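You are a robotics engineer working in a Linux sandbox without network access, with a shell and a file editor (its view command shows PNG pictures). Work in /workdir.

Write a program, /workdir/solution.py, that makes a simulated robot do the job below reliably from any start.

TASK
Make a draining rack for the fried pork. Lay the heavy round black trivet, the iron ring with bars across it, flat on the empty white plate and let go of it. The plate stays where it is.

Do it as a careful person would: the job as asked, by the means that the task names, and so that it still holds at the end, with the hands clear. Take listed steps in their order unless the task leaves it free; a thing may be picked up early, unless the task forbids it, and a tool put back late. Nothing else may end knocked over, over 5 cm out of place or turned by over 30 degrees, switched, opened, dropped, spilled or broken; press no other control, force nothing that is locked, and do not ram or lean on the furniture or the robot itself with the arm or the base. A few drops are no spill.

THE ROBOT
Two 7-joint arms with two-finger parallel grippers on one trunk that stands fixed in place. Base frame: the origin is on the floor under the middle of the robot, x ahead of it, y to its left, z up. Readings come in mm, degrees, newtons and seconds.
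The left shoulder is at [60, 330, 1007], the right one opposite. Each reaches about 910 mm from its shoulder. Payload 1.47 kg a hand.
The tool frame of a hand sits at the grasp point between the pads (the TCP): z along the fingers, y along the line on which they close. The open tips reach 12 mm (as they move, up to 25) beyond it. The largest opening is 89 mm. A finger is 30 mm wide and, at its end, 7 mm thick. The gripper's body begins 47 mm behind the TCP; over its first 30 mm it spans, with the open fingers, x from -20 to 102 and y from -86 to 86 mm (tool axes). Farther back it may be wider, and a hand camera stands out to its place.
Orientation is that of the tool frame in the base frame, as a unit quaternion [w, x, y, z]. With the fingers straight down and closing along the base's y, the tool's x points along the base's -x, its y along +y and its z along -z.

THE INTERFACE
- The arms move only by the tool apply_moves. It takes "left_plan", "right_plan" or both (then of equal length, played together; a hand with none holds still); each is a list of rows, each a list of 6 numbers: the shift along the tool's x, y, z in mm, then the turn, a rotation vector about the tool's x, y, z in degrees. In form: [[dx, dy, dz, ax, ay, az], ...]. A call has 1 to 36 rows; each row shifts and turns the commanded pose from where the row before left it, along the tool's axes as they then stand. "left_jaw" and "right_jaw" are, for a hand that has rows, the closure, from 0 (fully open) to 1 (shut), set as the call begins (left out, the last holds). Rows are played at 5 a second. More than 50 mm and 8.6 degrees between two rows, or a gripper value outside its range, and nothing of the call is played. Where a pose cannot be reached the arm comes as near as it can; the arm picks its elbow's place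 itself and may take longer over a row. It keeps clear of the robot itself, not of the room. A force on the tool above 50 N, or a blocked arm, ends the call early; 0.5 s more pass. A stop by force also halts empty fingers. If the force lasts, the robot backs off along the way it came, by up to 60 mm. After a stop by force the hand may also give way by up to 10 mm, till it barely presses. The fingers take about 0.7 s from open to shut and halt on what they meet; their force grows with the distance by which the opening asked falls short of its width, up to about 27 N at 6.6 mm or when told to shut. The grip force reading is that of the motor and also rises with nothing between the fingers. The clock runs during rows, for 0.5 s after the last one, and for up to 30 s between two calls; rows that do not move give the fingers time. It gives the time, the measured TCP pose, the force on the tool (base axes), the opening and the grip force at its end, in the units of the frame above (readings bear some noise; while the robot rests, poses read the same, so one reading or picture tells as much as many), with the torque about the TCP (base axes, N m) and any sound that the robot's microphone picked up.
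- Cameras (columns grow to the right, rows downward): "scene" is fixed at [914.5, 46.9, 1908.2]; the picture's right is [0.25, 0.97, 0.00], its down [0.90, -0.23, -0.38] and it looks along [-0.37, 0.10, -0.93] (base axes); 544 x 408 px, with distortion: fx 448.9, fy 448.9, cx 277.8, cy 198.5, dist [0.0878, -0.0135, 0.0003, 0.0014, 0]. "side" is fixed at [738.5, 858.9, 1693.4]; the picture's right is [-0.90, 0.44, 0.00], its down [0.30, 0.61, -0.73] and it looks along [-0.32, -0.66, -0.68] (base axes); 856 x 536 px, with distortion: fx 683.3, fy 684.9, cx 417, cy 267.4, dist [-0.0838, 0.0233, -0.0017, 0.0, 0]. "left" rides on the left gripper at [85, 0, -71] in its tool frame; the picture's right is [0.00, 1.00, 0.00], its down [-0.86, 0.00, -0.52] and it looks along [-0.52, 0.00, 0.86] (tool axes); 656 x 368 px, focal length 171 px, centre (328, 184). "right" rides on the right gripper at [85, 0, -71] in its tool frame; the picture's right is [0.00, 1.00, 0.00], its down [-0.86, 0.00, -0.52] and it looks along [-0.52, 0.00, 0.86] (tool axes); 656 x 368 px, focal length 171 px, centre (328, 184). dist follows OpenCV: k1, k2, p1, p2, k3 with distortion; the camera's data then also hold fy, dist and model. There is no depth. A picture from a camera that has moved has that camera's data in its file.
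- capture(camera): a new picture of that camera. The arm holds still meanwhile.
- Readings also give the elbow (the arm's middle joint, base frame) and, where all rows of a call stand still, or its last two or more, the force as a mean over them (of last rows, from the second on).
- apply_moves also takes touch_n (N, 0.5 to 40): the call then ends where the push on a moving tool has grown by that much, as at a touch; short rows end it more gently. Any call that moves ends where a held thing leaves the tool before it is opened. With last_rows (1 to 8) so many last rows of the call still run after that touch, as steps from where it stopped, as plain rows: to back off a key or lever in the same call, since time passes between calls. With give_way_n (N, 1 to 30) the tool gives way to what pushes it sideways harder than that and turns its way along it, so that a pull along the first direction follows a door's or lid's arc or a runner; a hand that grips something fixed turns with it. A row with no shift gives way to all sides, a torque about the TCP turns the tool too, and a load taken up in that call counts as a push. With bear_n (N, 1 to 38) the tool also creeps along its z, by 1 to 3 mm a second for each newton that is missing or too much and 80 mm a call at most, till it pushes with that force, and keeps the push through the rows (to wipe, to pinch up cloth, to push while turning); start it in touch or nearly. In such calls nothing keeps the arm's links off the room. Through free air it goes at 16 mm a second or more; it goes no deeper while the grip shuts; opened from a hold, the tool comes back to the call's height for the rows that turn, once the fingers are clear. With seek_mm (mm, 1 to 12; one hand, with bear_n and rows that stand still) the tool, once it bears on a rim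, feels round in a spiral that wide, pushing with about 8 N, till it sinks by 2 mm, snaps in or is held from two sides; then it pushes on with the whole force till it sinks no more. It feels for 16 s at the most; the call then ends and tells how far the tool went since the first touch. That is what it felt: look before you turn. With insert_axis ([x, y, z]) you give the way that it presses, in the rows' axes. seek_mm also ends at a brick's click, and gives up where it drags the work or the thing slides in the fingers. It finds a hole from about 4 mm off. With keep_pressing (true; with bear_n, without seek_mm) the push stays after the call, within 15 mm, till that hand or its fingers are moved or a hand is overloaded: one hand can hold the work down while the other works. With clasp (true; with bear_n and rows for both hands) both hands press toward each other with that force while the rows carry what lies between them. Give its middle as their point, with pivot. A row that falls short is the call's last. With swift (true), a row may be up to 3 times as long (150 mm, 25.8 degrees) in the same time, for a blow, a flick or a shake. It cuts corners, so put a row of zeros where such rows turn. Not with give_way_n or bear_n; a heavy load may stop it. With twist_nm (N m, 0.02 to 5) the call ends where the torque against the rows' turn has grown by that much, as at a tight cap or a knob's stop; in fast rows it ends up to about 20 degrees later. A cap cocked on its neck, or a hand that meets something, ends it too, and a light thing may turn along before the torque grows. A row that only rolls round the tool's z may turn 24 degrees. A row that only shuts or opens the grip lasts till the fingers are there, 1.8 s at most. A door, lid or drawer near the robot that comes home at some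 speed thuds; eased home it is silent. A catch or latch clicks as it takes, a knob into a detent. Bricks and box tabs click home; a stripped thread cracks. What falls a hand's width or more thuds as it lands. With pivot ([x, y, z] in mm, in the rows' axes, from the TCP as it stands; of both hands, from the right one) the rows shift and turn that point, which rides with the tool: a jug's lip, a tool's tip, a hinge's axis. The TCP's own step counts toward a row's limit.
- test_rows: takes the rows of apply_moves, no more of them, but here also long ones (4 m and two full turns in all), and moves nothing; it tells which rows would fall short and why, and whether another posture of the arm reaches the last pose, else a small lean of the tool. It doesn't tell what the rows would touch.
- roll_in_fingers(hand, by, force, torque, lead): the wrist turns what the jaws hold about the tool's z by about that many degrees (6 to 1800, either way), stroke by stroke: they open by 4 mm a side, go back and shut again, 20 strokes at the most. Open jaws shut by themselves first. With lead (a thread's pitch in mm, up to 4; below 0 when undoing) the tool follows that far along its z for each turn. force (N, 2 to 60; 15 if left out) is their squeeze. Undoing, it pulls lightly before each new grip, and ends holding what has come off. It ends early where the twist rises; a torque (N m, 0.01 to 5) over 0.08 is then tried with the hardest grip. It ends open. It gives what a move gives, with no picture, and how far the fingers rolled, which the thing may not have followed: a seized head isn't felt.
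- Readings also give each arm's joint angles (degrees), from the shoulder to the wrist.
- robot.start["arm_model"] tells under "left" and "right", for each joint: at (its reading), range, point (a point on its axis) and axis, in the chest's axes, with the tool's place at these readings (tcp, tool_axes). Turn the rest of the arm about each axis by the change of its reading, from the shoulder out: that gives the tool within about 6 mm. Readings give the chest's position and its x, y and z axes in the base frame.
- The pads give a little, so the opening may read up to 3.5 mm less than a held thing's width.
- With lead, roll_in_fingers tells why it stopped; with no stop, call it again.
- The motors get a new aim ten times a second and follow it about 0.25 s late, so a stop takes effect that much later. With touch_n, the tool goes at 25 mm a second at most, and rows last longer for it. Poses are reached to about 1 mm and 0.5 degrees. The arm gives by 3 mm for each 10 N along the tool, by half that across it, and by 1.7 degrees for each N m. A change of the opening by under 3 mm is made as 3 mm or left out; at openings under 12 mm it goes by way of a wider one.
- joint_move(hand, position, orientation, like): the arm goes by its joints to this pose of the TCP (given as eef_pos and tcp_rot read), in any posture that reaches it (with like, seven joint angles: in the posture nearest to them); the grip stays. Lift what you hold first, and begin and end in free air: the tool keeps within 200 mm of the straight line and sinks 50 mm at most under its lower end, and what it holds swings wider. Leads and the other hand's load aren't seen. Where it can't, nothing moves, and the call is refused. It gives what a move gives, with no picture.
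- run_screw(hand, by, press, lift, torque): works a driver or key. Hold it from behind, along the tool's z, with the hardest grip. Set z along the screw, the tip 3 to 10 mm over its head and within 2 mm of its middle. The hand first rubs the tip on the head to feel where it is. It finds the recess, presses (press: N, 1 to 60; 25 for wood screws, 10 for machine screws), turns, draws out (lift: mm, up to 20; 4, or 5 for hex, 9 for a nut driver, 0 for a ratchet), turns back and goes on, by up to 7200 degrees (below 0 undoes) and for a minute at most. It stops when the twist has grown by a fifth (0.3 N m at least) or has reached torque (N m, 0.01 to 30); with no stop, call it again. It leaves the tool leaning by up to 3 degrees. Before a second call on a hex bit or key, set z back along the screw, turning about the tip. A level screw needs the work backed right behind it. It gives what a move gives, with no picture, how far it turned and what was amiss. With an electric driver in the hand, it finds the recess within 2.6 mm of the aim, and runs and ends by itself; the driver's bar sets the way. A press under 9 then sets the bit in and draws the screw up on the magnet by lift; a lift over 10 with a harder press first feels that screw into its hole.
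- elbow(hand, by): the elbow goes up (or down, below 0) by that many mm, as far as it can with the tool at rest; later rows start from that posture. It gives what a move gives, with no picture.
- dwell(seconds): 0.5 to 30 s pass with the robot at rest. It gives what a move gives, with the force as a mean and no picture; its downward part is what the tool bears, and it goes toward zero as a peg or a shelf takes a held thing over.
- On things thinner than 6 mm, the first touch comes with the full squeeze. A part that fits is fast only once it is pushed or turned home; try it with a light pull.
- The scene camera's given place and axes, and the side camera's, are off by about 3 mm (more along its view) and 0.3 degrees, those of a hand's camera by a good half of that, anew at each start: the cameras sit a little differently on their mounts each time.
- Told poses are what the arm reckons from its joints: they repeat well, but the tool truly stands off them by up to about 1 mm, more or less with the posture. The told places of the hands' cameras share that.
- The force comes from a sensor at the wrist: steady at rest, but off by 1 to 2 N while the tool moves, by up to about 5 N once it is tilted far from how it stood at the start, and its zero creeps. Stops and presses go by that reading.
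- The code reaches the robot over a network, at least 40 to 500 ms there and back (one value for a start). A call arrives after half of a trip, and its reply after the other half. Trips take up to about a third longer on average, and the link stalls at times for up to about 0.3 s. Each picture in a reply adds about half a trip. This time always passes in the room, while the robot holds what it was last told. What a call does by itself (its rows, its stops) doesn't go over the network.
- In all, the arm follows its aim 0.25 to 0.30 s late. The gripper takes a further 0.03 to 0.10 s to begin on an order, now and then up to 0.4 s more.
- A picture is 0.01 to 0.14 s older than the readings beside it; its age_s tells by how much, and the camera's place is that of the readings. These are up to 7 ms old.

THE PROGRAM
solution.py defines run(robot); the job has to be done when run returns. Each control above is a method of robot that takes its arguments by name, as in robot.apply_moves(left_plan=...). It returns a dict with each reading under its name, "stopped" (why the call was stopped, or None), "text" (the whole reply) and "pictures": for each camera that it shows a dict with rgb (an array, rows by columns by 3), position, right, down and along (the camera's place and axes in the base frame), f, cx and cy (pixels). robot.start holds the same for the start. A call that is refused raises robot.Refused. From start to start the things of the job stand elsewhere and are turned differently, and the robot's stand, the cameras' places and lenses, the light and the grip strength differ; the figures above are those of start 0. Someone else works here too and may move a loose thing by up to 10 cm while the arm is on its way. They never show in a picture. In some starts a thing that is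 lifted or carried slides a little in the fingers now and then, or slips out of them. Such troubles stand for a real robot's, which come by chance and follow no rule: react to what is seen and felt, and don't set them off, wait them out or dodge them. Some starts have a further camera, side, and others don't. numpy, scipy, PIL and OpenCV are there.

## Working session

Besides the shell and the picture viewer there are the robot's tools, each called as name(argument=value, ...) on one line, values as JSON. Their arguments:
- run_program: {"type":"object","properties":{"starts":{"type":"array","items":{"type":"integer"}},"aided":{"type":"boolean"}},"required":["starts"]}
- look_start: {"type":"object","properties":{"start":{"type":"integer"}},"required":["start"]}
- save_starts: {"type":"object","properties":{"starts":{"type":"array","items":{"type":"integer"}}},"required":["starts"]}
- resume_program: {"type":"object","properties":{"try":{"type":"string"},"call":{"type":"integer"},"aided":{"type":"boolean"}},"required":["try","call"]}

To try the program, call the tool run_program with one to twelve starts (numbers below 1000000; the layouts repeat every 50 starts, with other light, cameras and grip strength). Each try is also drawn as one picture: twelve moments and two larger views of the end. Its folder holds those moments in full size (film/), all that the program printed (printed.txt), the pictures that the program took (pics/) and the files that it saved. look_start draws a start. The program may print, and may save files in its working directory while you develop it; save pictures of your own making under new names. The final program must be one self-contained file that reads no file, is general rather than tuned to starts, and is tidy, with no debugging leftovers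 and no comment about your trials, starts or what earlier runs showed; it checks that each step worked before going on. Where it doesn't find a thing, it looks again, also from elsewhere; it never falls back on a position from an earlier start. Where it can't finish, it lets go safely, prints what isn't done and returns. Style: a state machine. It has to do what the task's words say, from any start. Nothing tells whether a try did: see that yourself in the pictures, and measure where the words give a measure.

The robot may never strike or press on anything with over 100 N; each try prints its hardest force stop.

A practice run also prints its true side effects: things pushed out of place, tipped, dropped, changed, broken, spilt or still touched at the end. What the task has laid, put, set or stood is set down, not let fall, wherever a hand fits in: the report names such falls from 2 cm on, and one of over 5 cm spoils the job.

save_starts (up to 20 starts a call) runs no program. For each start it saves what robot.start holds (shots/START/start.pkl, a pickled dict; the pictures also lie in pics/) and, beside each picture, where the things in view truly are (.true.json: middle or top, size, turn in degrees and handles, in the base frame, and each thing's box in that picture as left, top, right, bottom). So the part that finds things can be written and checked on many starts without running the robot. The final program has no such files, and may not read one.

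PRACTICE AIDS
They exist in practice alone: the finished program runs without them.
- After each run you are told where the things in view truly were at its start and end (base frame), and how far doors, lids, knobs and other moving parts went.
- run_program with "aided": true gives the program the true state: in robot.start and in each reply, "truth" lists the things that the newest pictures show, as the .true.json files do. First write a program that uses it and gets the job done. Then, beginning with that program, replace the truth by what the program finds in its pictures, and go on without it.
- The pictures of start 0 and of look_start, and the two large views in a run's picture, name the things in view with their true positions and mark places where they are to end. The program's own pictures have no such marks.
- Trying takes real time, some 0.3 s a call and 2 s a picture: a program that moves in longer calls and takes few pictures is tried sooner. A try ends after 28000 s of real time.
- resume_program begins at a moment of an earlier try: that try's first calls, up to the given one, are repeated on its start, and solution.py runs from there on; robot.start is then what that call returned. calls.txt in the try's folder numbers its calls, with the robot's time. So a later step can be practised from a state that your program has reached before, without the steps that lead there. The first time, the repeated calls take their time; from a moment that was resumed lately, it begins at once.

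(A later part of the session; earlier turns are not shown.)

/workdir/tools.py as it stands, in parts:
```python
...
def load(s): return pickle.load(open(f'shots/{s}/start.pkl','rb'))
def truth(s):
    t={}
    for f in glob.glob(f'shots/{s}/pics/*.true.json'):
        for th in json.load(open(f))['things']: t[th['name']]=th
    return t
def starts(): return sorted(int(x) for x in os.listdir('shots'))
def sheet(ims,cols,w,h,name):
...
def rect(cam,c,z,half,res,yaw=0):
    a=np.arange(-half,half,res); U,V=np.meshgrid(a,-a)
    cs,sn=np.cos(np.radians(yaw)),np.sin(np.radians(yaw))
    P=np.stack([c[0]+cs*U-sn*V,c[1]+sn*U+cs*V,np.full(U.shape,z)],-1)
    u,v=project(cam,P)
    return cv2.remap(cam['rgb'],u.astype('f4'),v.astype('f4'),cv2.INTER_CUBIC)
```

View /workdir/start0/pics/000_side.png

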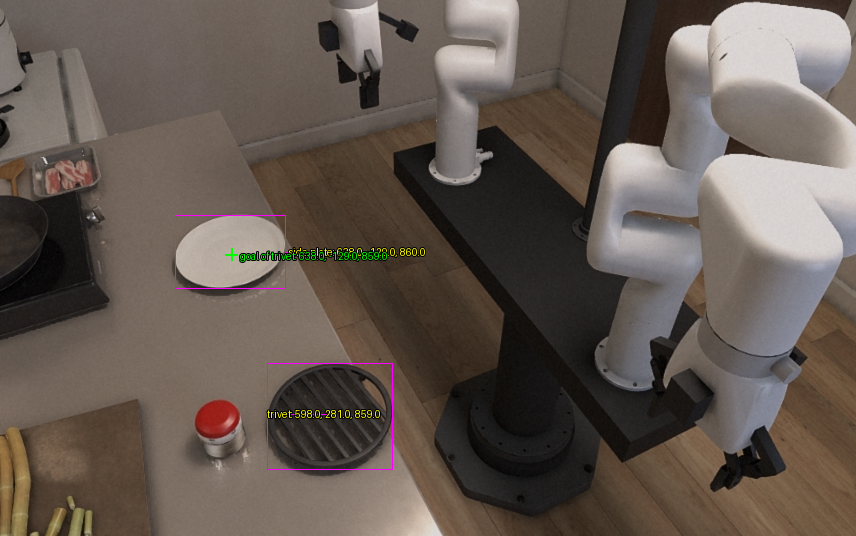

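View /workdir/a.png

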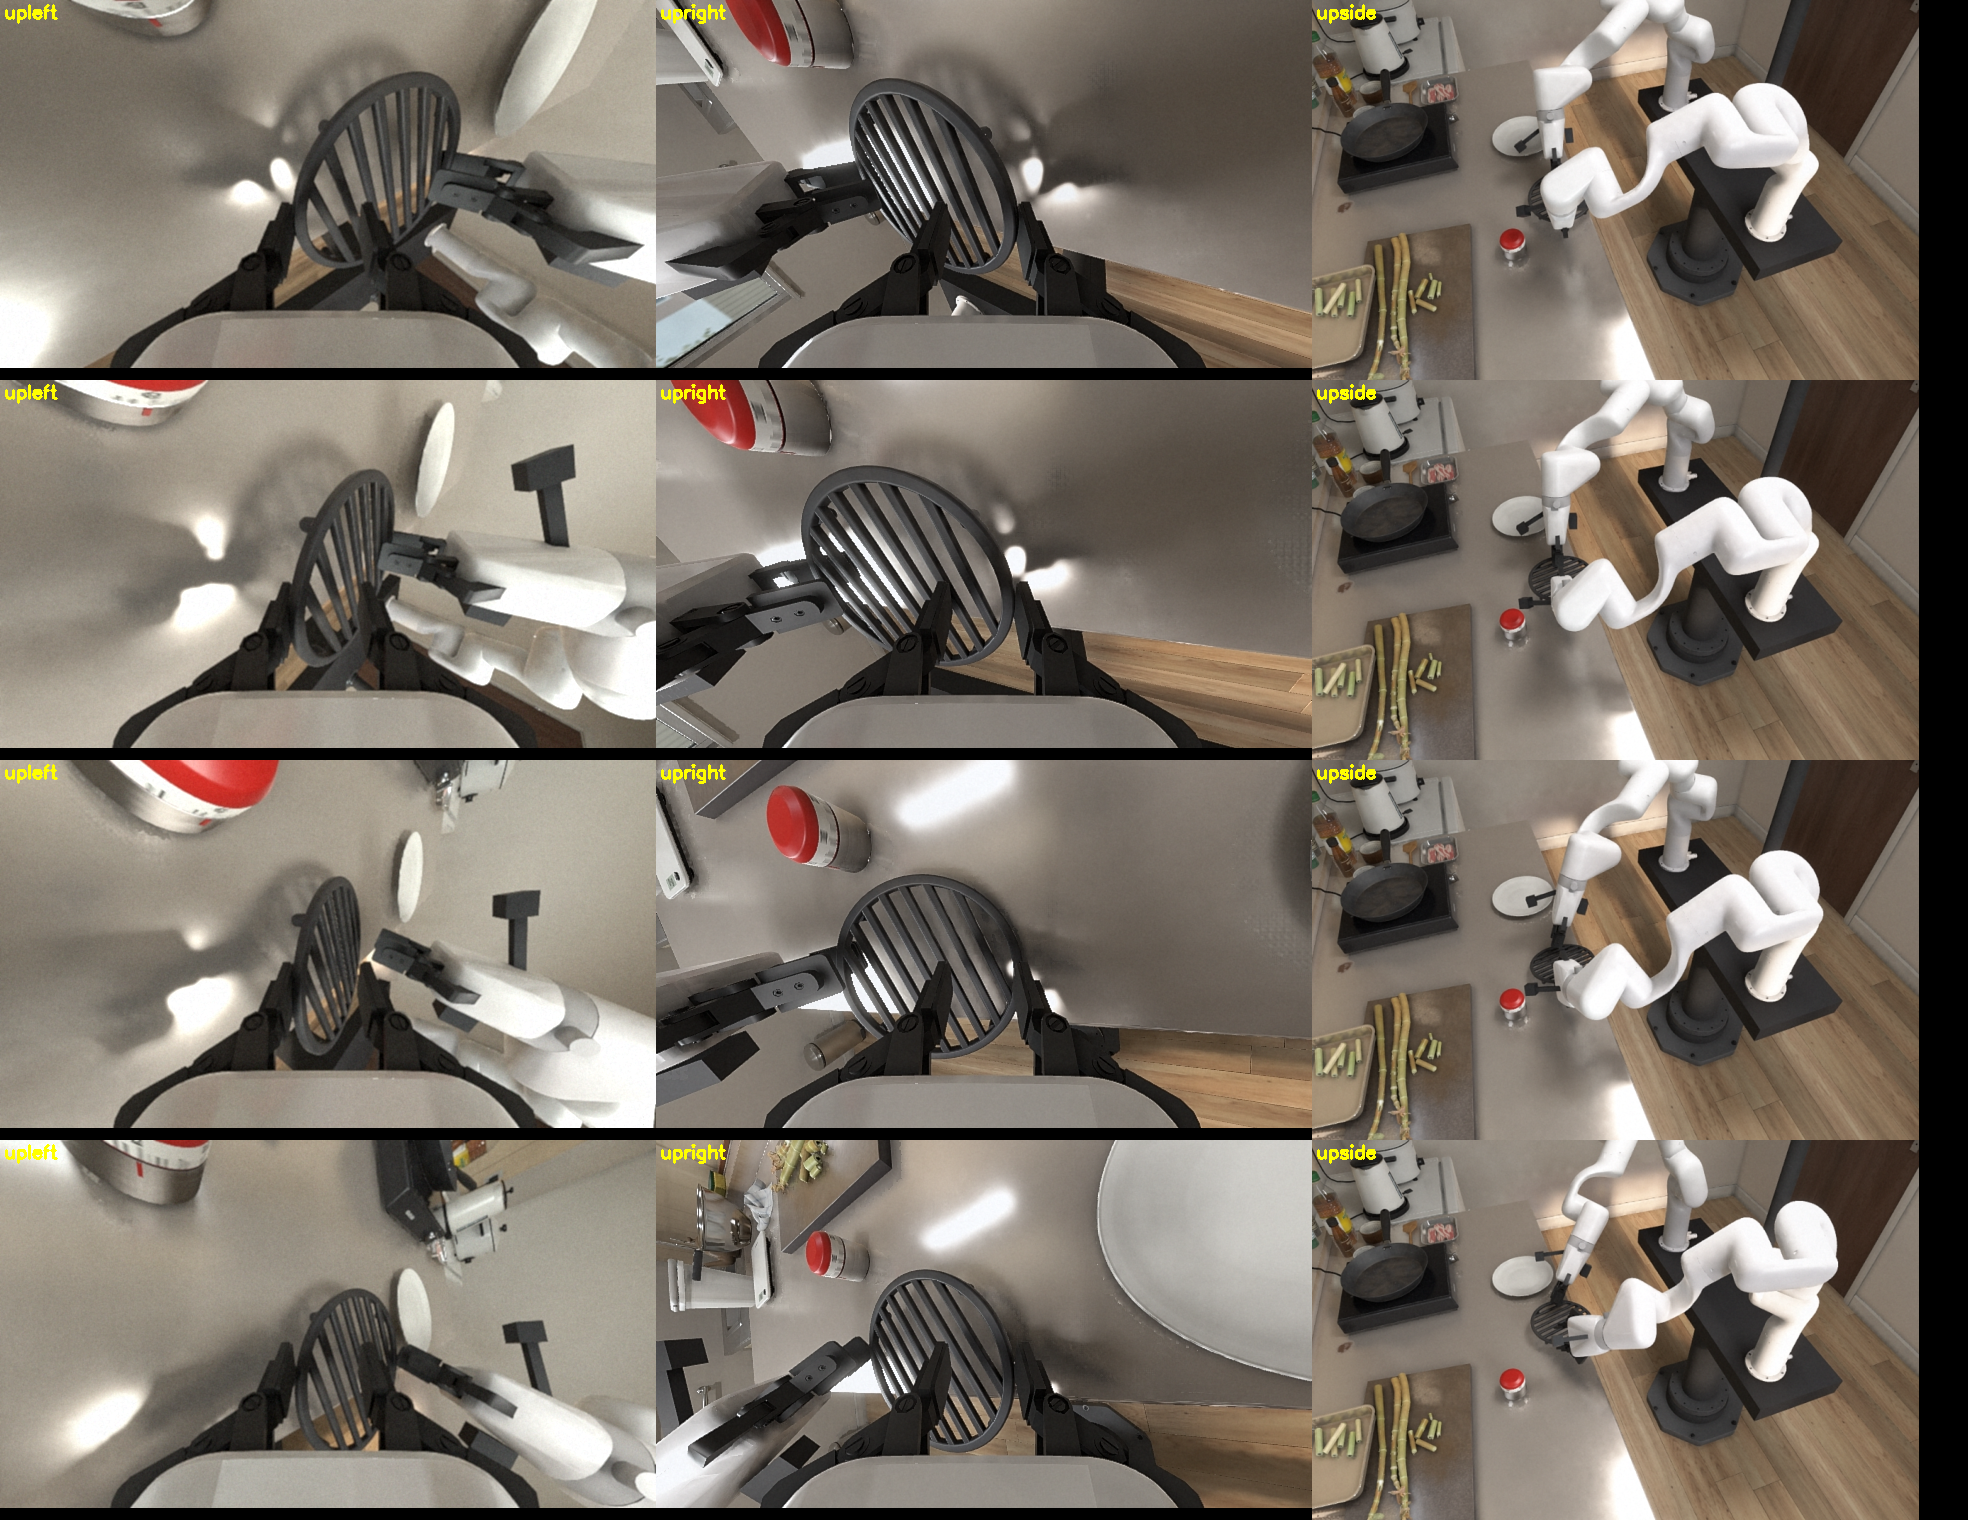

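```bash
cd /workdir && python3 -c "
from tools import *
for s in starts():
    t=truth(s); print(s,[ (k[:6],np.round(v['centre'][:2]).astype(int).tolist()) for k,v in t.items() if k!='dial'])
print(json.dumps(truth(0),indent=0)[:2500].replace('\n',' '))
"; ls runs; ls runs/009*; python3 reach0.py
```

```text
0 [('trivet', [598, 281]), ('side p', [638, -129])]
1 [('trivet', [650, 194]), ('side p', [673, -116]), ('kitche', [800, 250])]
2 [('trivet', [721, 46]), ('side p', [705, -292])]
3 [('trivet', [620, 42]), ('side p', [718, -241])]
4 [('trivet', [657, 367]), ('side p', [684, -283])]
5 [('trivet', [709, 8]), ('side p', [688, -316])]
6 [('trivet', [712, 263]), ('side p', [736, -11])]
7 [('trivet', [668, 48]), ('side p', [717, -277])]
8 [('trivet', [649, 188]), ('side p', [750, -181])]
9 [('trivet', [657, -40]), ('side p', [726, -285])]
10 [('trivet', [755, 109]), ('side p', [717, -266]), ('kitche', [800, 250])]
11 [('trivet', [596, 272]), ('side p', [604, 42])]
12 [('trivet', [652, 359]), ('side p', [753, -94]), ('kitche', [800, 300])]
13 [('trivet', [653, 233]), ('side p', [684, -125])]
14 [('trivet', [604, 192]), ('side p', [690, -228])]
15 [('trivet', [641, 289]), ('side p', [743, -221]), ('kitche', [800, 200])]
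16 [('trivet', [603, 135]), ('side p', [667, -232])]
17 [('trivet', [711, 113]), ('side p', [758, -129])]
18 [('trivet', [646, 145]), ('side p', [695, -172])]
19 [('trivet', [657, 71]), ('side p', [689, -245])]
20 [('trivet', [660, 198]), ('side p', [724, -109])]
21 [('trivet', [660, -41]), ('side p', [656, -290])]
22 [('trivet', [639, 292]), ('side p', [705, -184])]
23 [('trivet', [722, -38]), ('side p', [667, -333]), ('kitche', [750, 250])]
24 [('trivet', [661, 240]), ('side p', [758, -271])]
25 [('trivet', [596, 136]), ('side p', [676, -150])]
26 [('trivet', [704, 289]), ('side p', [727, -94])]
27 [('trivet', [704, 172]), ('side p', [771, -320])]
28 [('trivet', [610, 222]), ('side p', [686, -148])]
29 [('trivet', [657, 236]), ('side p', [695, -59])]
30 [('trivet', [696, 388]), ('side p', [720, 30])]
31 [('trivet', [646, 253]), ('side p', [740, -158])]
32 [('trivet', [644, 86]), ('side p', [678, -209])]
33 [('trivet', [611, 273]), ('side p', [701, -99]), ('kitche', [750, 300])]
34 [('trivet', [639, 160]), ('side p', [742, -204])]
35 [('trivet', [706, 285]), ('side p', [749, -18])]
36 [('trivet', [698, 56]), ('side p', [696, -254])]
37 [('trivet', [711, 172]), ('side p', [732, -233])]
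38 [('trivet', [703, 179]), ('side p', [745, -302])]
39 [('trivet', [714, 275]), ('side p', [766, -304])]
{ "trivet": { "name": "trivet", "centre": [ 598.0, 281.0, 859.0 ], "size": [ 180.0, 180.0, 18.0 ], "yaw": 101.0, "tilt": 0, "foot_top_z": [ 850.0, 868.0 ], "box": [ 150, 219, 222, 268 ] }, "side plate": { "name": "side plate", "centre": [ 638.0, -129.0, 860.0 ], "size": [ 200.0, 197.0, 20.0 ], "yaw": -40.0, "tilt": 0, "foot_top_z": [ 850.0, 870.0 ], "box": [ 0, 230, 87, 278 ] } }
003_start0
004_start0
005_start18
006_start25
007_start16
008_start18
009_start18
calls.txt
film
film.png
log.pkl
pics
printed.txt
solution.py
0 [598. 281.] [ 638. -129.] (-15, -15, [((30, 0), 31), ((30, 0), 74)])
1 [650. 194.] [ 673. -116.] (-10, -10, [((30, 0), 21), ((30, 0), 72)])
2 [721.  46.] [ 705. -292.] (10, 15, [((40, 0), 15), ((25, 5), 16)])
3 [620.  42.] [ 718. -241.] (10, 10, [((40, 0), 17), ((20, 0), 18)])
4 [657. 367.] [ 684. -283.] (-15, 15, [((30, 5), 20), ((40, 5), 17)])
5 [709.   8.] [ 688. -316.] (5, 15, [((45, 0), 28), ((20, 0), 21)])
6 [712. 263.] [736. -11.] (-10, 5, [((20, 0), 21), ((45, 0), 18)])
7 [668.  48.] [ 717. -277.] (15, 15, [((45, 0), 26), ((20, 5), 23)])
8 [649. 188.] [ 750. -181.] (5, 5, [((40, 5), 17), ((30, 5), 26)])
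9 [657. -40.] [ 726. -285.] (10, 10, [((45, 5), 15), ((25, 5), 20)])
10 [755. 109.] [ 717. -266.] (-5, 10, [((40, 5), 21), ((30, 5), 19)])
11 [596. 272.] [604.  42.] (-40, -40, [((30, 0), 18), ((30, 0), 108)])
12 [652. 359.] [753. -94.] (-15, 0, [((35, 5), 18), ((40, 0), 15)])
13 [653. 233.] [ 684. -125.] (-5, -5, [((30, 0), 25), ((30, 0), 36)])
14 [604. 192.] [ 690. -228.] (10, 10, [((30, 0), 21), ((30, 0), 36)])
15 [641. 289.] [ 743. -221.] (0, 5, [((45, 5), 16), ((30, 5), 18)])
16 [603. 135.] [ 667. -232.] (5, 5, [((30, 0), 24), ((30, 0), 75)])
17 [711. 113.] [ 758. -129.] (5, 5, [((45, 0), 16), ((30, 5), 21)])
18 [646. 145.] [ 695. -172.] (5, 5, [((30, 0), 29), ((30, 0), 52)])
19 [657.  71.] [ 689. -245.] (15, 15, [((30, 0), 24), ((30, 0), 17)])
20 [660. 198.] [ 724. -109.] (5, 5, [((30, 0), 27), ((30, 0), 17)])
21 [660. -41.] [ 656. -290.] (15, 15, [((30, 0), 25), ((30, 0), 38)])
22 [639. 292.] [ 705. -184.] (-5, 5, [((35, 0), 26), ((35, 0), 28)])
23 [722. -38.] [ 667. -333.] (5, 15, [((40, 0), 21), ((30, 0), 16)])
24 [661. 240.] [ 758. -271.] (10, 15, [((45, 10), 19), ((25, 15), 16)])
25 [596. 136.] [ 676. -150.] (-5, -5, [((30, 0), 23), ((30, 0), 113)])
26 [704. 289.] [727. -94.] (-10, 5, [((25, 0), 17), ((45, 0), 16)])
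27 [704. 172.] [ 771. -320.] (15, 15, [((45, 45), 11), ((20, 20), 22)])
28 [610. 222.] [ 686. -148.] (0, 0, [((30, 0), 31), ((30, 0), 63)])
29 [657. 236.] [695. -59.] (-10, -10, [((30, 0), 17), ((30, 0), 44)])
30 [696. 388.] [720.  30.] (-10, -10, [((25, 5), 19), ((45, 40), 15)])
31 [646. 253.] [ 740. -158.] (5, 10, [((35, 0), 21), ((30, 5), 19)])
32 [644.  86.] [ 678. -209.] (5, 5, [((30, 0), 27), ((30, 0), 68)])
33 [611. 273.] [701. -99.] (-5, -5, [((30, 0), 18), ((30, 0), 47)])
34 [639. 160.] [ 742. -204.] (10, 10, [((45, 0), 23), ((25, 5), 17)])
35 [706. 285.] [749. -18.] (-10, -5, [((30, 5), 16), ((45, 0), 17)])
36 [698.  56.] [ 696. -254.] (10, 10, [((35, 0), 16), ((30, 0), 15)])
37 [711. 172.] [ 732. -233.] (0, 10, [((45, 0), 20), ((30, 5), 18)])
38 [703. 179.] [ 745. -302.] (5, 20, [((45, 10), 21), ((20, 15), 15)])
39 [714. 275.] [ 766. -304.] (10, 25, [((45, 15), 15), ((30, 30), 16)])
```

```bash
cd /workdir && python3 -c "
from tools import *
s=load(0); print(s.keys()); 
am=s['arm_model']; print(am.keys())
for k,v in am['left'].items(): print(k,v)
for i in starts():
    s=load(i); print(i,s['left_eef_pos'],s['right_eef_pos'],s['left_joint angles'][-1],s['right_joint angles'][-1],s['chest position'], list(s['pictures']))
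"; cat runs/009*/printed.txt | cut -c1-220 | head -70
```

```text
dict_keys(['stopped', 'text', 'time', 'left_eef_pos', 'left_tcp_rot', 'left_wrist_force', 'left_moment', 'left_finger_gap', 'left_gripper_force', 'left_joint angles', 'left_elbow', 'right_eef_pos', 'right_tcp_rot', 'right_wrist_force', 'right_moment', 'right_finger_gap', 'right_gripper_force', 'right_joint angles', 'right_elbow', 'chest position', 'chest axes', 'pictures', 'arm_model'])
dict_keys(['left', 'right'])
at [-49.07, -14.9, -0.78, 111.55, -0.2, 83.38, 130.17]
range [[-175.0, 175.0], [-116.0, 118.0], [-175.0, 175.0], [-3.0, 181.0], [-175.0, 175.0], [-95.0, 178.0], [-175.0, 175.0]]
point [[60.0, 330.0, 0.0], [60.0, 330.0, 0.0], [10.6, 273.1, 283.1], [43.3, 311.9, 296.6], [268.5, 578.8, 333.9], [268.5, 578.8, 333.9], [317.5, 636.8, 236.9]]
axis [[0.0, 0.0, -1.0], [-0.7555, 0.6552, 0.0], [0.1685, 0.1943, -0.9664], [-0.7641, 0.6451, -0.0035], [-0.6411, -0.7587, 0.1159], [-0.7638, 0.6454, -0.0001], [0.0003, 0.0005, 1.0]]
slides [False, False, False, False, False, False, False]
tcp [317.5, 636.7, 87.1]
tool_axes [[-1.0, 0.0005, 0.0003], [0.0005, 1.0, -0.0005], [-0.0003, -0.0005, -1.0]]
0 [317.8, 636.7, 1094.0] [371.1, -124.6, 1132.3] 130.2 -140.7 [0.2, -0.1, 1006.7] ['scene', 'right', 'left', 'side']
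1 [418.1, 198.9, 1068.9] [429.8, -170.6, 1063.8] -144.0 -144.3 [-0.0, 0.0, 1006.9] ['scene', 'right', 'left', 'side']
2 [395.4, 548.9, 1103.4] [382.9, -259.0, 1123.0] 147.2 -139.7 [-0.0, 0.1, 1007.0] ['scene', 'right', 'left', 'side']
3 [373.8, 116.1, 1129.3] [332.7, -206.4, 1131.4] -144.5 -137.5 [0.1, -0.1, 1007.1] ['scene', 'right', 'left', 'side']
4 [335.2, 621.4, 1127.9] [380.6, -93.1, 1119.8] 133.1 -142.6 [-0.1, 0.1, 1006.8] ['scene', 'right', 'left', 'side']
5 [378.9, 99.3, 1114.8] [398.7, -235.5, 1048.6] -143.1 -138.7 [-0.0, 0.0, 1007.0] ['scene', 'right', 'left', 'side']
6 [302.3, 648.9, 1121.3] [379.6, -94.6, 1155.9] 126.9 -142.1 [-0.1, -0.0, 1006.9] ['scene', 'right', 'left', 'side']
7 [375.1, 112.1, 1151.6] [374.1, -272.2, 1091.9] -141.8 -139.3 [-0.1, 0.0, 1006.9] ['scene', 'right', 'left', 'side']
8 [351.7, 604.5, 1064.2] [362.4, -148.5, 1106.7] 136.7 -140.1 [-0.2, -0.0, 1007.1] ['scene', 'right', 'left', 'side']
9 [384.8, 73.4, 1138.5] [318.0, -228.8, 1150.7] -142.2 -137.9 [0.1, -0.1, 1006.9] ['scene', 'right', 'left', 'side']
10 [432.6, 164.4, 1055.0] [355.2, -164.5, 1089.1] -140.8 -137.8 [-0.0, -0.1, 1007.0] ['scene', 'right', 'left', 'side']
11 [316.3, 231.1, 1156.2] [387.2, -56.8, 1073.7] -138.0 -140.7 [0.1, 0.1, 1006.9] ['scene', 'right', 'left', 'side']
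12 [499.5, 386.9, 1057.8] [378.0, -102.6, 1103.7] 154.4 -140.4 [0.0, -0.0, 1007.0] ['scene', 'right', 'left', 'side']
13 [330.1, 625.8, 1140.4] [376.5, -107.0, 1151.9] 133.1 -141.3 [0.1, 0.0, 1007.0] ['scene', 'right', 'left', 'side']
14 [447.3, 671.1, 1025.8] [356.3, -162.4, 1103.1] 136.7 -137.7 [0.1, -0.0, 1007.0] ['scene', 'right', 'left', 'side']
15 [448.2, 269.6, 1061.9] [425.7, -182.5, 1065.5] -153.0 -139.2 [-0.2, -0.0, 1007.0] ['scene', 'right', 'left', 'side']
16 [463.7, 651.7, 1114.0] [333.9, -204.4, 1131.5] 139.6 -137.6 [0.0, 0.0, 1007.0] ['scene', 'right', 'left', 'side']
17 [361.2, 151.8, 1119.9] [347.9, -178.8, 1102.3] -139.3 -138.1 [-0.1, 0.0, 1007.0] ['scene', 'right', 'left', 'side']
18 [444.8, 674.1, 1025.7] [358.3, -157.7, 1127.4] 136.9 -141.2 [-0.2, -0.0, 1006.8] ['scene', 'right', 'left', 'side']
19 [385.2, 563.3, 1082.7] [401.6, -230.3, 1051.6] 143.6 -138.6 [-0.1, -0.1, 1006.8] ['scene', 'right', 'left', 'side']
20 [335.5, 620.8, 1120.4] [368.5, -133.2, 1133.6] 134.0 -140.2 [0.1, 0.0, 1006.9] ['scene', 'right', 'left', 'side']
21 [410.4, 523.3, 1155.7] [409.6, -361.5, 1055.5] 148.0 153.9 [-0.0, 0.0, 1006.9] ['scene', 'right', 'left', 'side']
22 [329.8, 625.8, 1105.6] [371.1, -123.3, 1078.3] 136.2 -139.6 [0.2, -0.1, 1006.9] ['scene', 'right', 'left', 'side']
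23 [519.9, 72.8, 1129.5] [370.5, -277.3, 1070.8] -147.2 -139.3 [-0.2, 0.0, 1007.1] ['scene', 'right', 'left', 'side']
24 [445.8, 673.4, 1026.6] [357.1, -160.1, 1134.0] 137.3 -137.9 [0.0, 0.0, 1007.0] ['scene', 'right', 'left', 'side']
25 [354.3, 168.2, 1147.5] [409.1, -216.0, 1095.3] -138.0 -139.5 [-0.1, 0.1, 1007.0] ['scene', 'right', 'left', 'side']
26 [313.5, 640.1, 1123.3] [378.0, -102.3, 1141.5] 129.9 -141.8 [-0.0, 0.1, 1007.0] ['scene', 'right', 'left', 'side']
27 [379.2, 572.4, 1067.8] [389.2, -250.2, 1071.3] 143.1 -139.4 [-0.1, -0.1, 1007.0] ['scene', 'right', 'left', 'side']
28 [341.9, 191.3, 1135.8] [364.1, -144.6, 1108.5] -138.2 -140.0 [0.2, -0.0, 1006.8] ['scene', 'right', 'left', 'side']
29 [314.8, 638.9, 1077.1] [442.1, -137.1, 1063.1] 133.5 -147.8 [0.0, -0.1, 1007.0] ['scene', 'right', 'left', 'side']
30 [354.3, 297.8, 1095.0] [385.3, -70.3, 1114.3] -148.6 -141.6 [-0.1, -0.0, 1007.2] ['scene', 'right', 'left', 'side']
31 [333.9, 621.5, 1151.4] [377.6, -103.4, 1071.8] 132.7 -140.1 [-0.0, 0.0, 1007.0] ['scene', 'right', 'left', 'side']
32 [371.2, 124.4, 1153.6] [410.8, -214.3, 1073.1] -144.8 -139.1 [0.0, -0.0, 1007.1] ['scene', 'right', 'left', 'side']
33 [384.0, 257.3, 1079.7] [372.9, -120.2, 1074.1] -133.8 -140.5 [0.0, 0.1, 1007.0] ['scene', 'right', 'left', 'side']
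34 [372.8, 119.3, 1152.1] [411.2, -212.4, 1078.9] -141.9 -139.3 [-0.1, 0.0, 1007.0] ['scene', 'right', 'left', 'side']
35 [419.2, 302.2, 1046.5] [376.4, -108.2, 1080.0] -150.7 -140.3 [0.0, -0.0, 1007.1] ['scene', 'right', 'left', 'side']
36 [369.3, 129.2, 1072.3] [386.9, -252.5, 1110.2] -140.8 -139.5 [-0.0, -0.1, 1007.0] ['scene', 'right', 'left', 'side']
37 [354.5, 166.7, 1111.0] [407.5, -220.8, 1046.9] -142.4 -138.4 [0.1, -0.2, 1007.0] ['scene', 'right', 'left', 'side']
38 [466.3, 648.8, 1128.4] [357.6, -160.3, 1104.8] 140.3 -137.6 [-0.1, 0.1, 1007.0] ['scene', 'right', 'left', 'side']
39 [358.8, 597.1, 1100.0] [402.1, -229.4, 1099.5] 136.1 -139.4 [-0.2, -0.1, 1007.1] ['scene', 'right', 'left', 'side']
===  ((30, 0), (30, 0)) 0
   TRUE [646.0, 145.0, 859.0] 11.0 0 [850.0, 868.0]
jm [662.17898352 236.7555751  995.70781477] t 4.2 [662.3, 236.1, 995.9] F [0.3, 0.6, -0.4] M [-0.1, 0.05, -0.02] gap 88.8 0.1 None []
[-13.9, 32.4, 17.5, 73.0, 20.4, 81.2, -12.9]
jm [629.82101648  53.2444249  995.70781477] t 8.3 [630.0, 53.5, 995.2] F [0.2, -0.5, 0.1] M [0.06, 0.04, 0.03] gap 88.8 0.2 None []
[35.7, 29.6, -11.1, 80.3, 35.5, 56.7, 20.6]
   TRUE [646.0, 145.0, 859.0] 11.0 0 [850.0, 868.0]
  touch height over model -1.5578147715833666
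  touch height over model -1.4328147715834803
in  | d [-0.2 -0.  -0.1] rot 0.2 sq 0.2 Fz 0.4 gap 45.2 | d [ 0.2  0.  -0.4] rot 0.1 sq 0.0 Fz 0.2 gap 45.5 
in  | d [-0.3 -0.1 -0.3] rot 0.2 sq 0.4 Fz 0.1 gap 45.2 | d [ 0.4 -0.5 -0.5] rot 0.1 sq 0.0 Fz 0.2 gap 45.9 
in  | d [-0.   1.  -0.5] rot 0.4 sq 2.1 Fz -0.3 gap 45.5 | d [ 1.2 -0.6 -1.1] rot 0.2 sq 2.2 Fz -0.6 gap 46.5 
in  | d [ 0.2  2.3 -0.5] rot 0.5 sq 3.8 Fz -0.5 gap 45.9 | d [ 1.  -1.9 -1.1] rot 0.2 sq 3.5 Fz -1.3 gap 46.5 
in  | d [ 0.1  3.3 -0.5] rot 0.5 sq 5.6 Fz -1.8 gap 46.5 | d [ 1.  -2.8 -1.1] rot 0.4 sq 5.1 Fz -0.6 gap 46.9 
in  | d [ 0.7  4.4 -0.5] rot 0.7 sq 7.0 Fz -1.3 gap 46.5 | d [ 1.6 -4.1 -1.6] rot 0.6 sq 6.1 Fz -1.4 gap 46.9 
in  | d [ 0.8  5.9 -0.7] rot 0.8 sq 7.7 Fz -1.6 gap 46.9 | d [ 1.6 -5.5 -1.7] rot 0.6 sq 7.3 Fz -1.3 gap 47.2 
in  | d [ 1.   7.1 -0.7] rot 0.9 sq 8.9 Fz -1.1 gap 46.9 | d [ 1.9 -6.6 -2.1] rot 0.6 sq 8.4 Fz -1.6 gap 47.5 
in  | d [ 1.5  8.1 -0.8] rot 1.1 sq 10.6 Fz -1.7 gap 47.2 | d [ 2.4 -7.7 -2.7] rot 0.8 sq 9.5 Fz -1.9 gap 47.5 
   TRUE [647.0, 144.0, 859.0] 12.0 0 [850.0, 868.0]
lift  | d [ 1.5  7.6 -1.9] rot 1.1 sq 10.9 Fz -2.7 gap 47.2 | d [ 2.6 -7.7 -3.6] rot 0.9 sq 10.5 Fz -2.7 gap 47.9 
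   TRUE [647.0, 144.0, 888.0] 12.0 0 [879.0, 898.0]
carry  | d [ 1.6  7.5 -2.8] rot 1.0 sq 10.7 Fz -2.5 gap 47.2 | d [ 2.2 -7.9 -3.1] rot 0.7 sq 10.0 Fz -2.4 gap 47.5 
   TRUE [627.0, 64.0, 888.0] 12.0 1 [878.0, 898.0]
carry  | d [ 0.6  7.9 -2.1] rot 1.1 sq 10.7 Fz -2.5 gap 47.2 | d [ 2.  -7.9 -3.8] rot 0.9 sq 10.5 Fz -2.3 gap 47.9 
   TRUE [647.0, 144.0, 888.0] 12.0 1 [877.0, 900.0]
dwell  | d [ 0.6  7.8 -2. ] rot 1.1 sq 10.5 Fz -2.5 gap 47.2 | d [ 2.1 -7.9 -3.6] rot 0.8 sq 10.5 Fz -2.5 gap 47.9 
   TRUE [647.0, 144.0, 888.0] 12.0 1 [877.0, 900.0]
down  | d [ 0.8  8.  -1.2] rot 1.0 sq 9.7 Fz -1.7 gap 47.2 | d [ 2.2 -7.7 -2.7] rot 0.8 sq 9.9 Fz -1.5 gap 47.5 
out  | d [-0.2  0.2 -0.3] rot 0.2 sq 0.2 Fz 0.1 gap 45.2 | d [ 0.1 -0.6 -0.2] rot 0.1 sq -0.4 Fz 0.2 gap 45.5 
===  ((48, 5), (20, 5)) 5
   TRUE [646.0, 145.0, 859.0] 11.0 0 [850.0, 868.0]
jm [667.07051072 247.84917202 998.92889255] t 64.9 [666.6, 247.9, 998.7] F [0.5, 0.4, -0.4] M [-0.06, 0.06, -0.06] gap 45.2 0.1 None []
[-25.4, 34.7, 24.0, 77.4, 35.0, 80.0, -21.6]
jm [633.52471553  57.60151363 993.97211507] t 66.2 [634.0, 57.0, 994.0] F [-0.2, -0.3, 0.4] M [0.03, 0.0, 0.01] gap 45.9 0.0 None []
[34.0, 31.4, -4.6, 75.5, 16.7, 57.1, 34.1]
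   TRUE [646.0, 145.0, 859.0] 11.0 0 [850.0, 868.0]
  touch height over model -1.503207028748534
  touch height over model -1.257620109966183
in  | d [-0.2 -0.5 -0.1] rot 0.1 sq -0.1 Fz 0.4 gap 45.2 | d [-0.6 -1.2 -0.3] rot 0.2 sq -0.3 Fz 0.0 gap 45.5 
in  | d [ 0.1 -0.1  0.1] rot 0.1 sq 0.0 Fz 0.4 gap 45.2 | d [-0.4 -1.4 -0.5] rot 0.2 sq 1.3 Fz 0.1 gap 45.9 
in  | d [ 0.1  0.5 -0.4] rot 0.1 sq 2.2 Fz -1.8 gap 45.5 | d [ 0.  -1.3 -0.5] rot 0.2 sq 1.6 Fz 0.0 gap 45.9 
in  | d [0.3 1.8 0.1] rot 0.3 sq 3.5 Fz -1.8 gap 45.9 | d [-0.2 -2.6 -0.6] rot 0.3 sq 3.6 Fz 0.4 gap 46.5 
in  | d [0.3 2.4 0. ] rot 0.4 sq 4.7 Fz -2.2 gap 46.5 | d [-0.2 -3.2 -1.3] rot 0.4 sq 5.2 Fz -0.7 gap 46.9 
in  | d [ 0.4  2.8 -0.4] rot 0.3 sq 4.8 Fz -1.9 gap 46.5 | d [-0.  -4.1 -2. ] rot 0.4 sq 5.0 Fz -0.7 gap 46.9 
in  | d [-0.1  3.  -0.6] rot 0.3 sq 4.0 Fz -2.2 gap 45.9 | d [ 0.4 -3.2 -1.8] rot 0.3 sq 2.8 Fz -0.9 gap 45.5 
in  | d [ 0.2  3.4 -0.1] rot 0.3 sq 4.9 Fz -2.1 gap 46.5 | d [ 0.2 -3.6 -2.1] rot 0.2 sq 4.9 Fz -1.0 gap 45.9 
in  | d [ 0.4  4.2 -0.9] rot 0.2 sq 3.9 Fz -2.0 gap 45.9 | d [ 1.  -4.1 -1.3] rot 0.4 sq 3.0 Fz -0.4 gap 43.6 
   TRUE [647.0, 154.0, 864.0] 13.0 5 [846.0, 883.0]
lift  | d [-0.2  1.2  0.2] rot 0.1 sq 3.6 Fz -2.2 gap 45.9 | d [-0.2 -2.5 -3.4] rot 0.2 sq 3.2 Fz -2.8 gap 45.5 
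   TRUE [647.0, 155.0, 893.0] 13.0 7 [870.0, 917.0]
carry  | d [-0.2  1.5  0.3] rot 0.1 sq 3.7 Fz -1.9 gap 45.9 | d [-0.2 -2.1 -2.6] rot 0.2 sq 3.0 Fz -2.7 gap 45.5 
   TRUE [627.0, 75.0, 894.0] 13.0 7 [869.0, 919.0]
carry  | d [-0.7  1.6  0.5] rot 0.2 sq 3.7 Fz -2.0 gap 45.9 | d [-0.3 -2.  -3.3] rot 0.2 sq 3.2 Fz -2.8 gap 45.5 
   TRUE [647.0, 155.0, 893.0] 13.0 8 [866.0, 921.0]
dwell  | d [-0.7  1.5  0.5] rot 0.2 sq 3.4 Fz -1.9 gap 45.9 | d [-0.4 -2.1 -3.3] rot 0.2 sq 3.3 Fz -3.0 gap 45.5 
   TRUE [647.0, 155.0, 894.0] 13.0 8 [866.0, 921.0]
down  | d [0.2 1.1 0.5] rot 0.2 sq 3.9 Fz -1.5 gap 45.9 | d [ 0.5 -2.  -0.2] rot 0.3 sq 2.5 Fz -0.5 gap 45.5 
out  | d [-0.5 -0.7  0.1] rot 0.1 sq 0.7 Fz -0.9 gap 45.5 | d [ 0.2 -0.4  0.1] rot 0.3 sq -0.4 Fz 0.2 gap 44.9 
===  ((52, 15), (20, 20)) 5
   TRUE [646.0, 151.0, 859.0] 14.0 0 [850.0, 868.0]
jm [ 672.83371882  256.9576837  1000.02782728] t 124.0 [672.6, 257.1, 1000.4] F [1.3, 0.6, -0.3] M [-0.08, 0.1, -0.15] gap 45.2 0.1 None []
[-29.3, 29.1, 24.8, 88.5, 44.9, 70.5, -28.2]
jm [633.28906423  62.79023891 996.27963906] t 125.3 [633.3, 62.3, 996.2] F [0.1, -0.6, -0.1] M [0.09, 0.01, 0.03] gap 44.9 0.0 None []
[50.7, 25.7, -19.7, 90.1, 12.6, 38.1, 40.4]
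   TRUE [646.0, 151.0, 859.0] 14.0 0 [850.0, 868.0]
  touch height over model -1.2066283603044212
  touch height over model -1.062538055329469
in  | d [-0.8  0.2  0.4] rot 0.2 sq 0.1 Fz 0.2 gap 45.2 | d [ 0.3 -0.6 -0.6] rot 0.2 sq 0.1 Fz 0.1 gap 44.9 
in  | d [-1.  -0.2  0.2] rot 0.2 sq 0.0 Fz 0.1 gap 45.2 | d [ 0.4 -0.9 -0.8] rot 0.2 sq 1.7 Fz -0.1 gap 45.2 
in  | d [-0.8  0.7  0. ] rot 0.1 sq 0.9 Fz -0.5 gap 45.5 | d [ 0.4 -1.4 -0.8] rot 0.2 sq 2.6 Fz 0.2 gap 45.2 
```

```bash
cd /workdir && python3 -c "
from tools import *
ims=[]
for i in range(0,40,2):
    s=load(i); ims.append((i,rect(s['pictures']['side'],(780,0),860,520,2.2)))
sheet(ims,5,380,380,'a.png')
"
```

```text
(no output)
```

View /workdir/a.png

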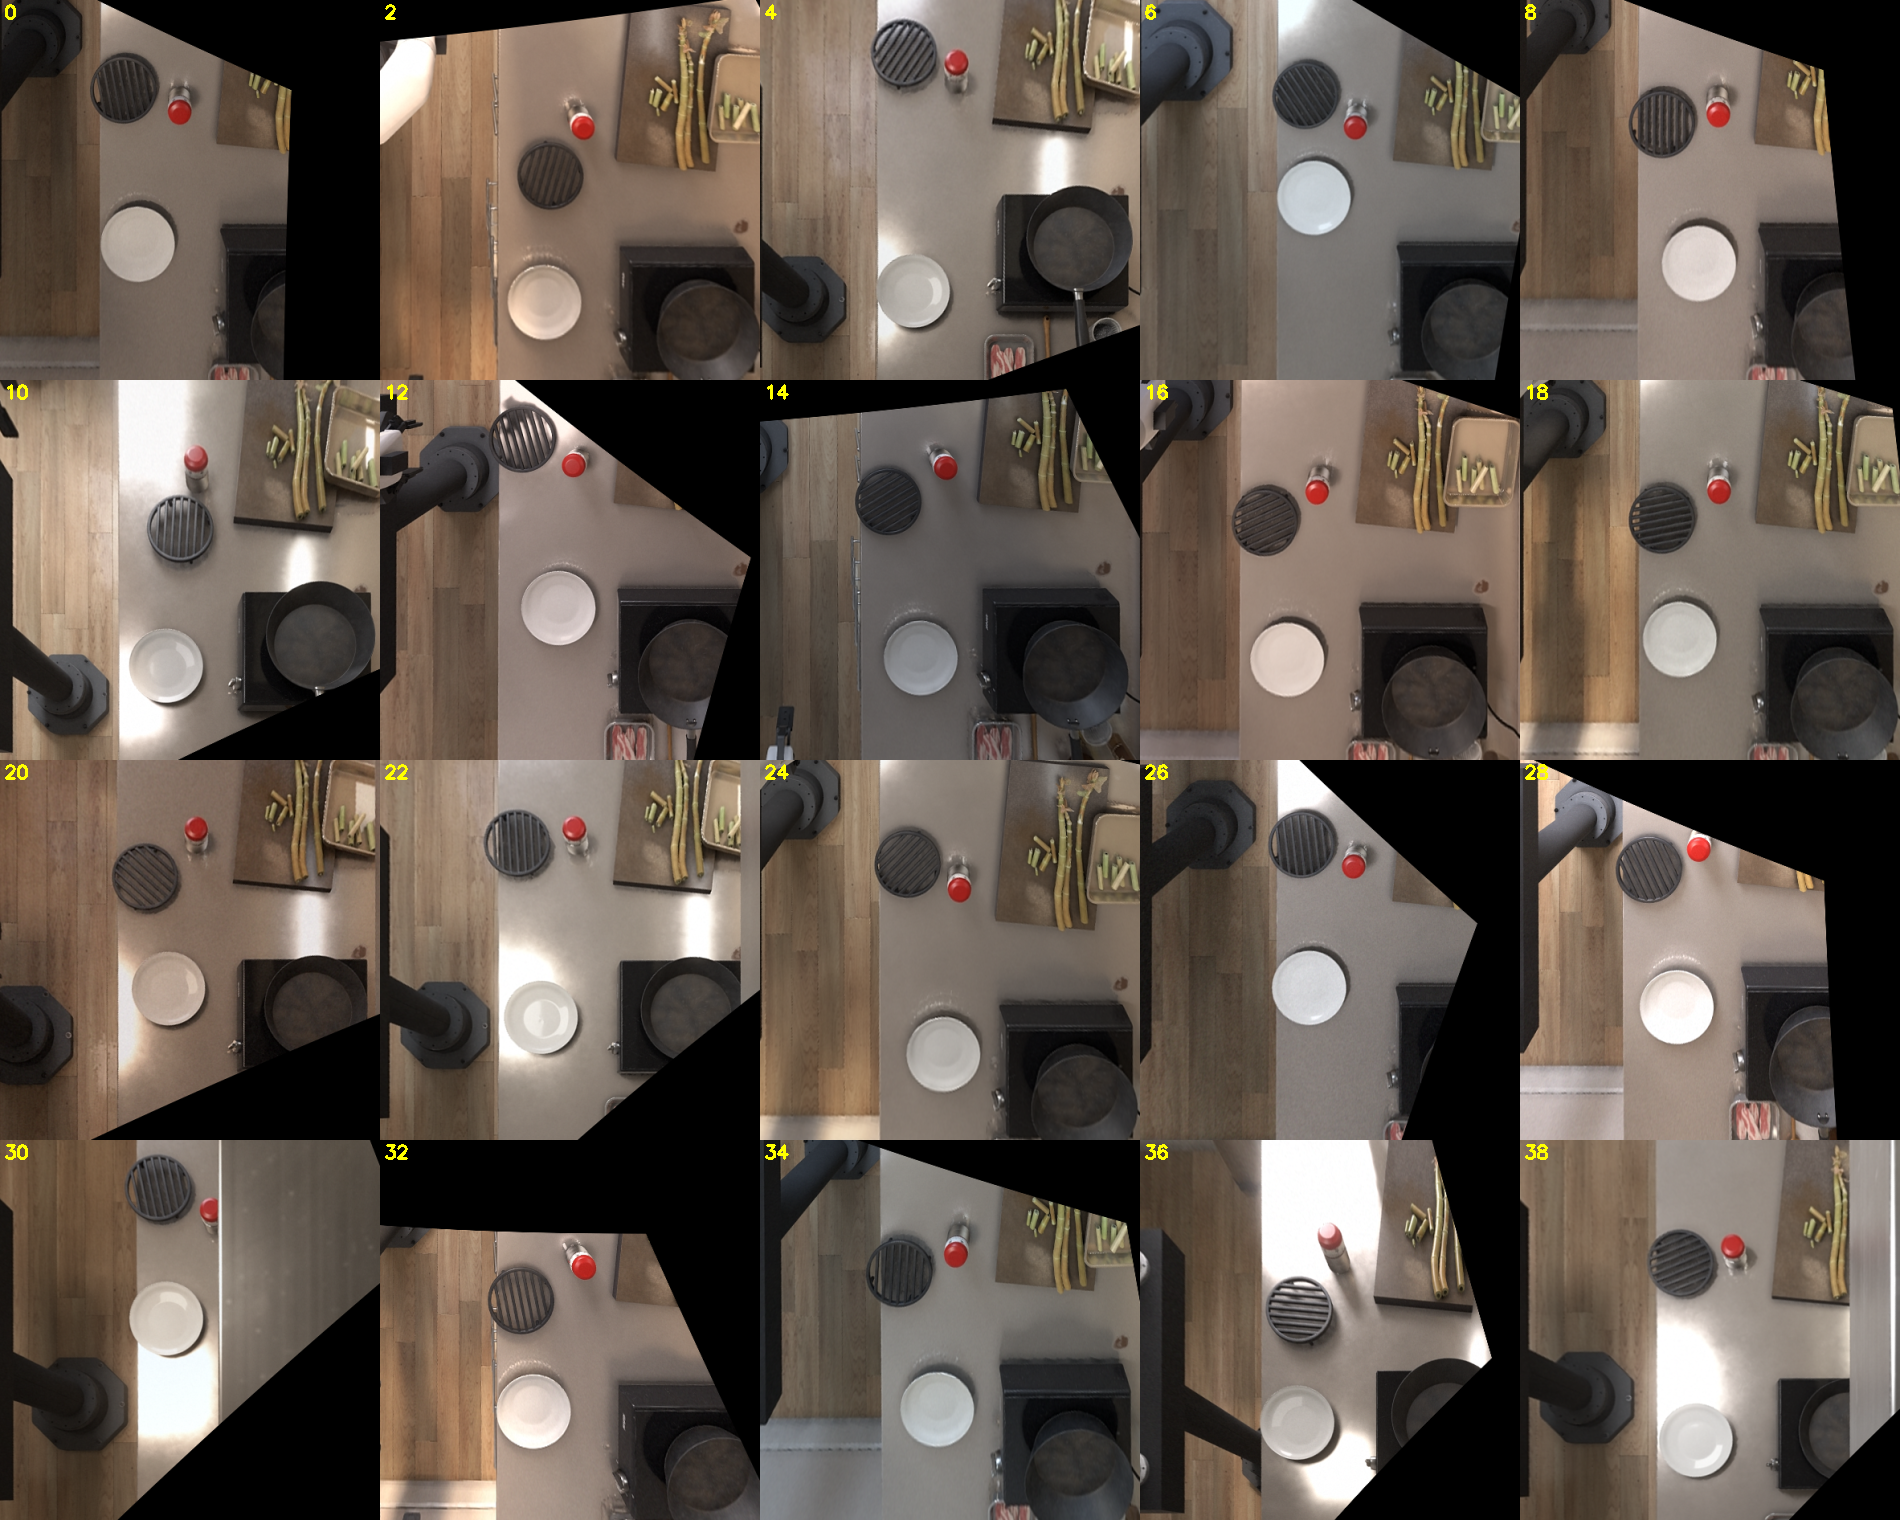

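```bash
cd /workdir && python3 -c "
from tools import *
for s in starts():
    o=set()
    for f in glob.glob(f'shots/{s}/pics/*.true.json'):
        for th in json.load(open(f))['things']:
            if th['name'] not in('trivet','side plate'): o.add((th['name'],tuple(th['centre']),tuple(th['size'])))
    print(s,o)
" | head -50; cat runs/009*/calls.txt | head -5; ls runs/009*/pics | head
```

```text
0 set()
1 0.2 s capture
2 4.2 s joint_move
3 8.3 s joint_move
4 10.1 s apply_moves
5 10.3 s capture
000_left.json
000_left.png
000_right.json
000_right.png
000_scene.json
000_scene.png
000_side.json
000_side.png
001_scene.json
001_scene.pngTraceback (most recent call last):
  File "<string>", line 7, in <module>
    if th['name'] not in('trivet','side plate'): o.add((th['name'],tuple(th['centre']),tuple(th['size'])))
                                                                                             ~~^^^^^^^^
KeyError: 'size'
```

```bash
cd /workdir && python3 -c "
from tools import *
for s in starts():
    o=set()
    for f in glob.glob(f'shots/{s}/pics/*.true.json'):
        for th in json.load(open(f))['things']:
            if th['name'] not in('trivet','side plate'): o.add((th['name'],tuple(th.get('centre',())),tuple(th.get('size',()))))
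    print(s,o)
" | head -50
```

```text
0 set()
1 {('dial', (800.0, 250.0, 898.0), ()), ('kitchen timer', (800.0, 250.0, 867.0), (62.0, 62.0, 34.0))}
2 set()
3 set()
4 set()
5 set()
6 set()
7 set()
8 set()
9 set()
10 {('dial', (800.0, 250.0, 898.0), ()), ('kitchen timer', (800.0, 250.0, 867.0), (62.0, 62.0, 34.0))}
11 set()
12 {('dial', (800.0, 300.0, 898.0), ()), ('kitchen timer', (800.0, 300.0, 867.0), (62.0, 62.0, 34.0))}
13 set()
14 set()
15 {('dial', (800.0, 200.0, 898.0), ()), ('kitchen timer', (800.0, 200.0, 867.0), (62.0, 62.0, 34.0))}
16 set()
17 set()
18 set()
19 set()
20 set()
21 set()
22 set()
23 {('dial', (750.0, 250.0, 898.0), ()), ('kitchen timer', (750.0, 250.0, 867.0), (62.0, 62.0, 34.0))}
24 set()
25 set()
26 set()
27 set()
28 set()
29 set()
30 set()
31 set()
32 set()
33 {('dial', (750.0, 300.0, 898.0), ()), ('kitchen timer', (750.0, 300.0, 867.0), (62.0, 62.0, 34.0))}
34 set()
35 set()
36 set()
37 set()
38 set()
39 set()
```

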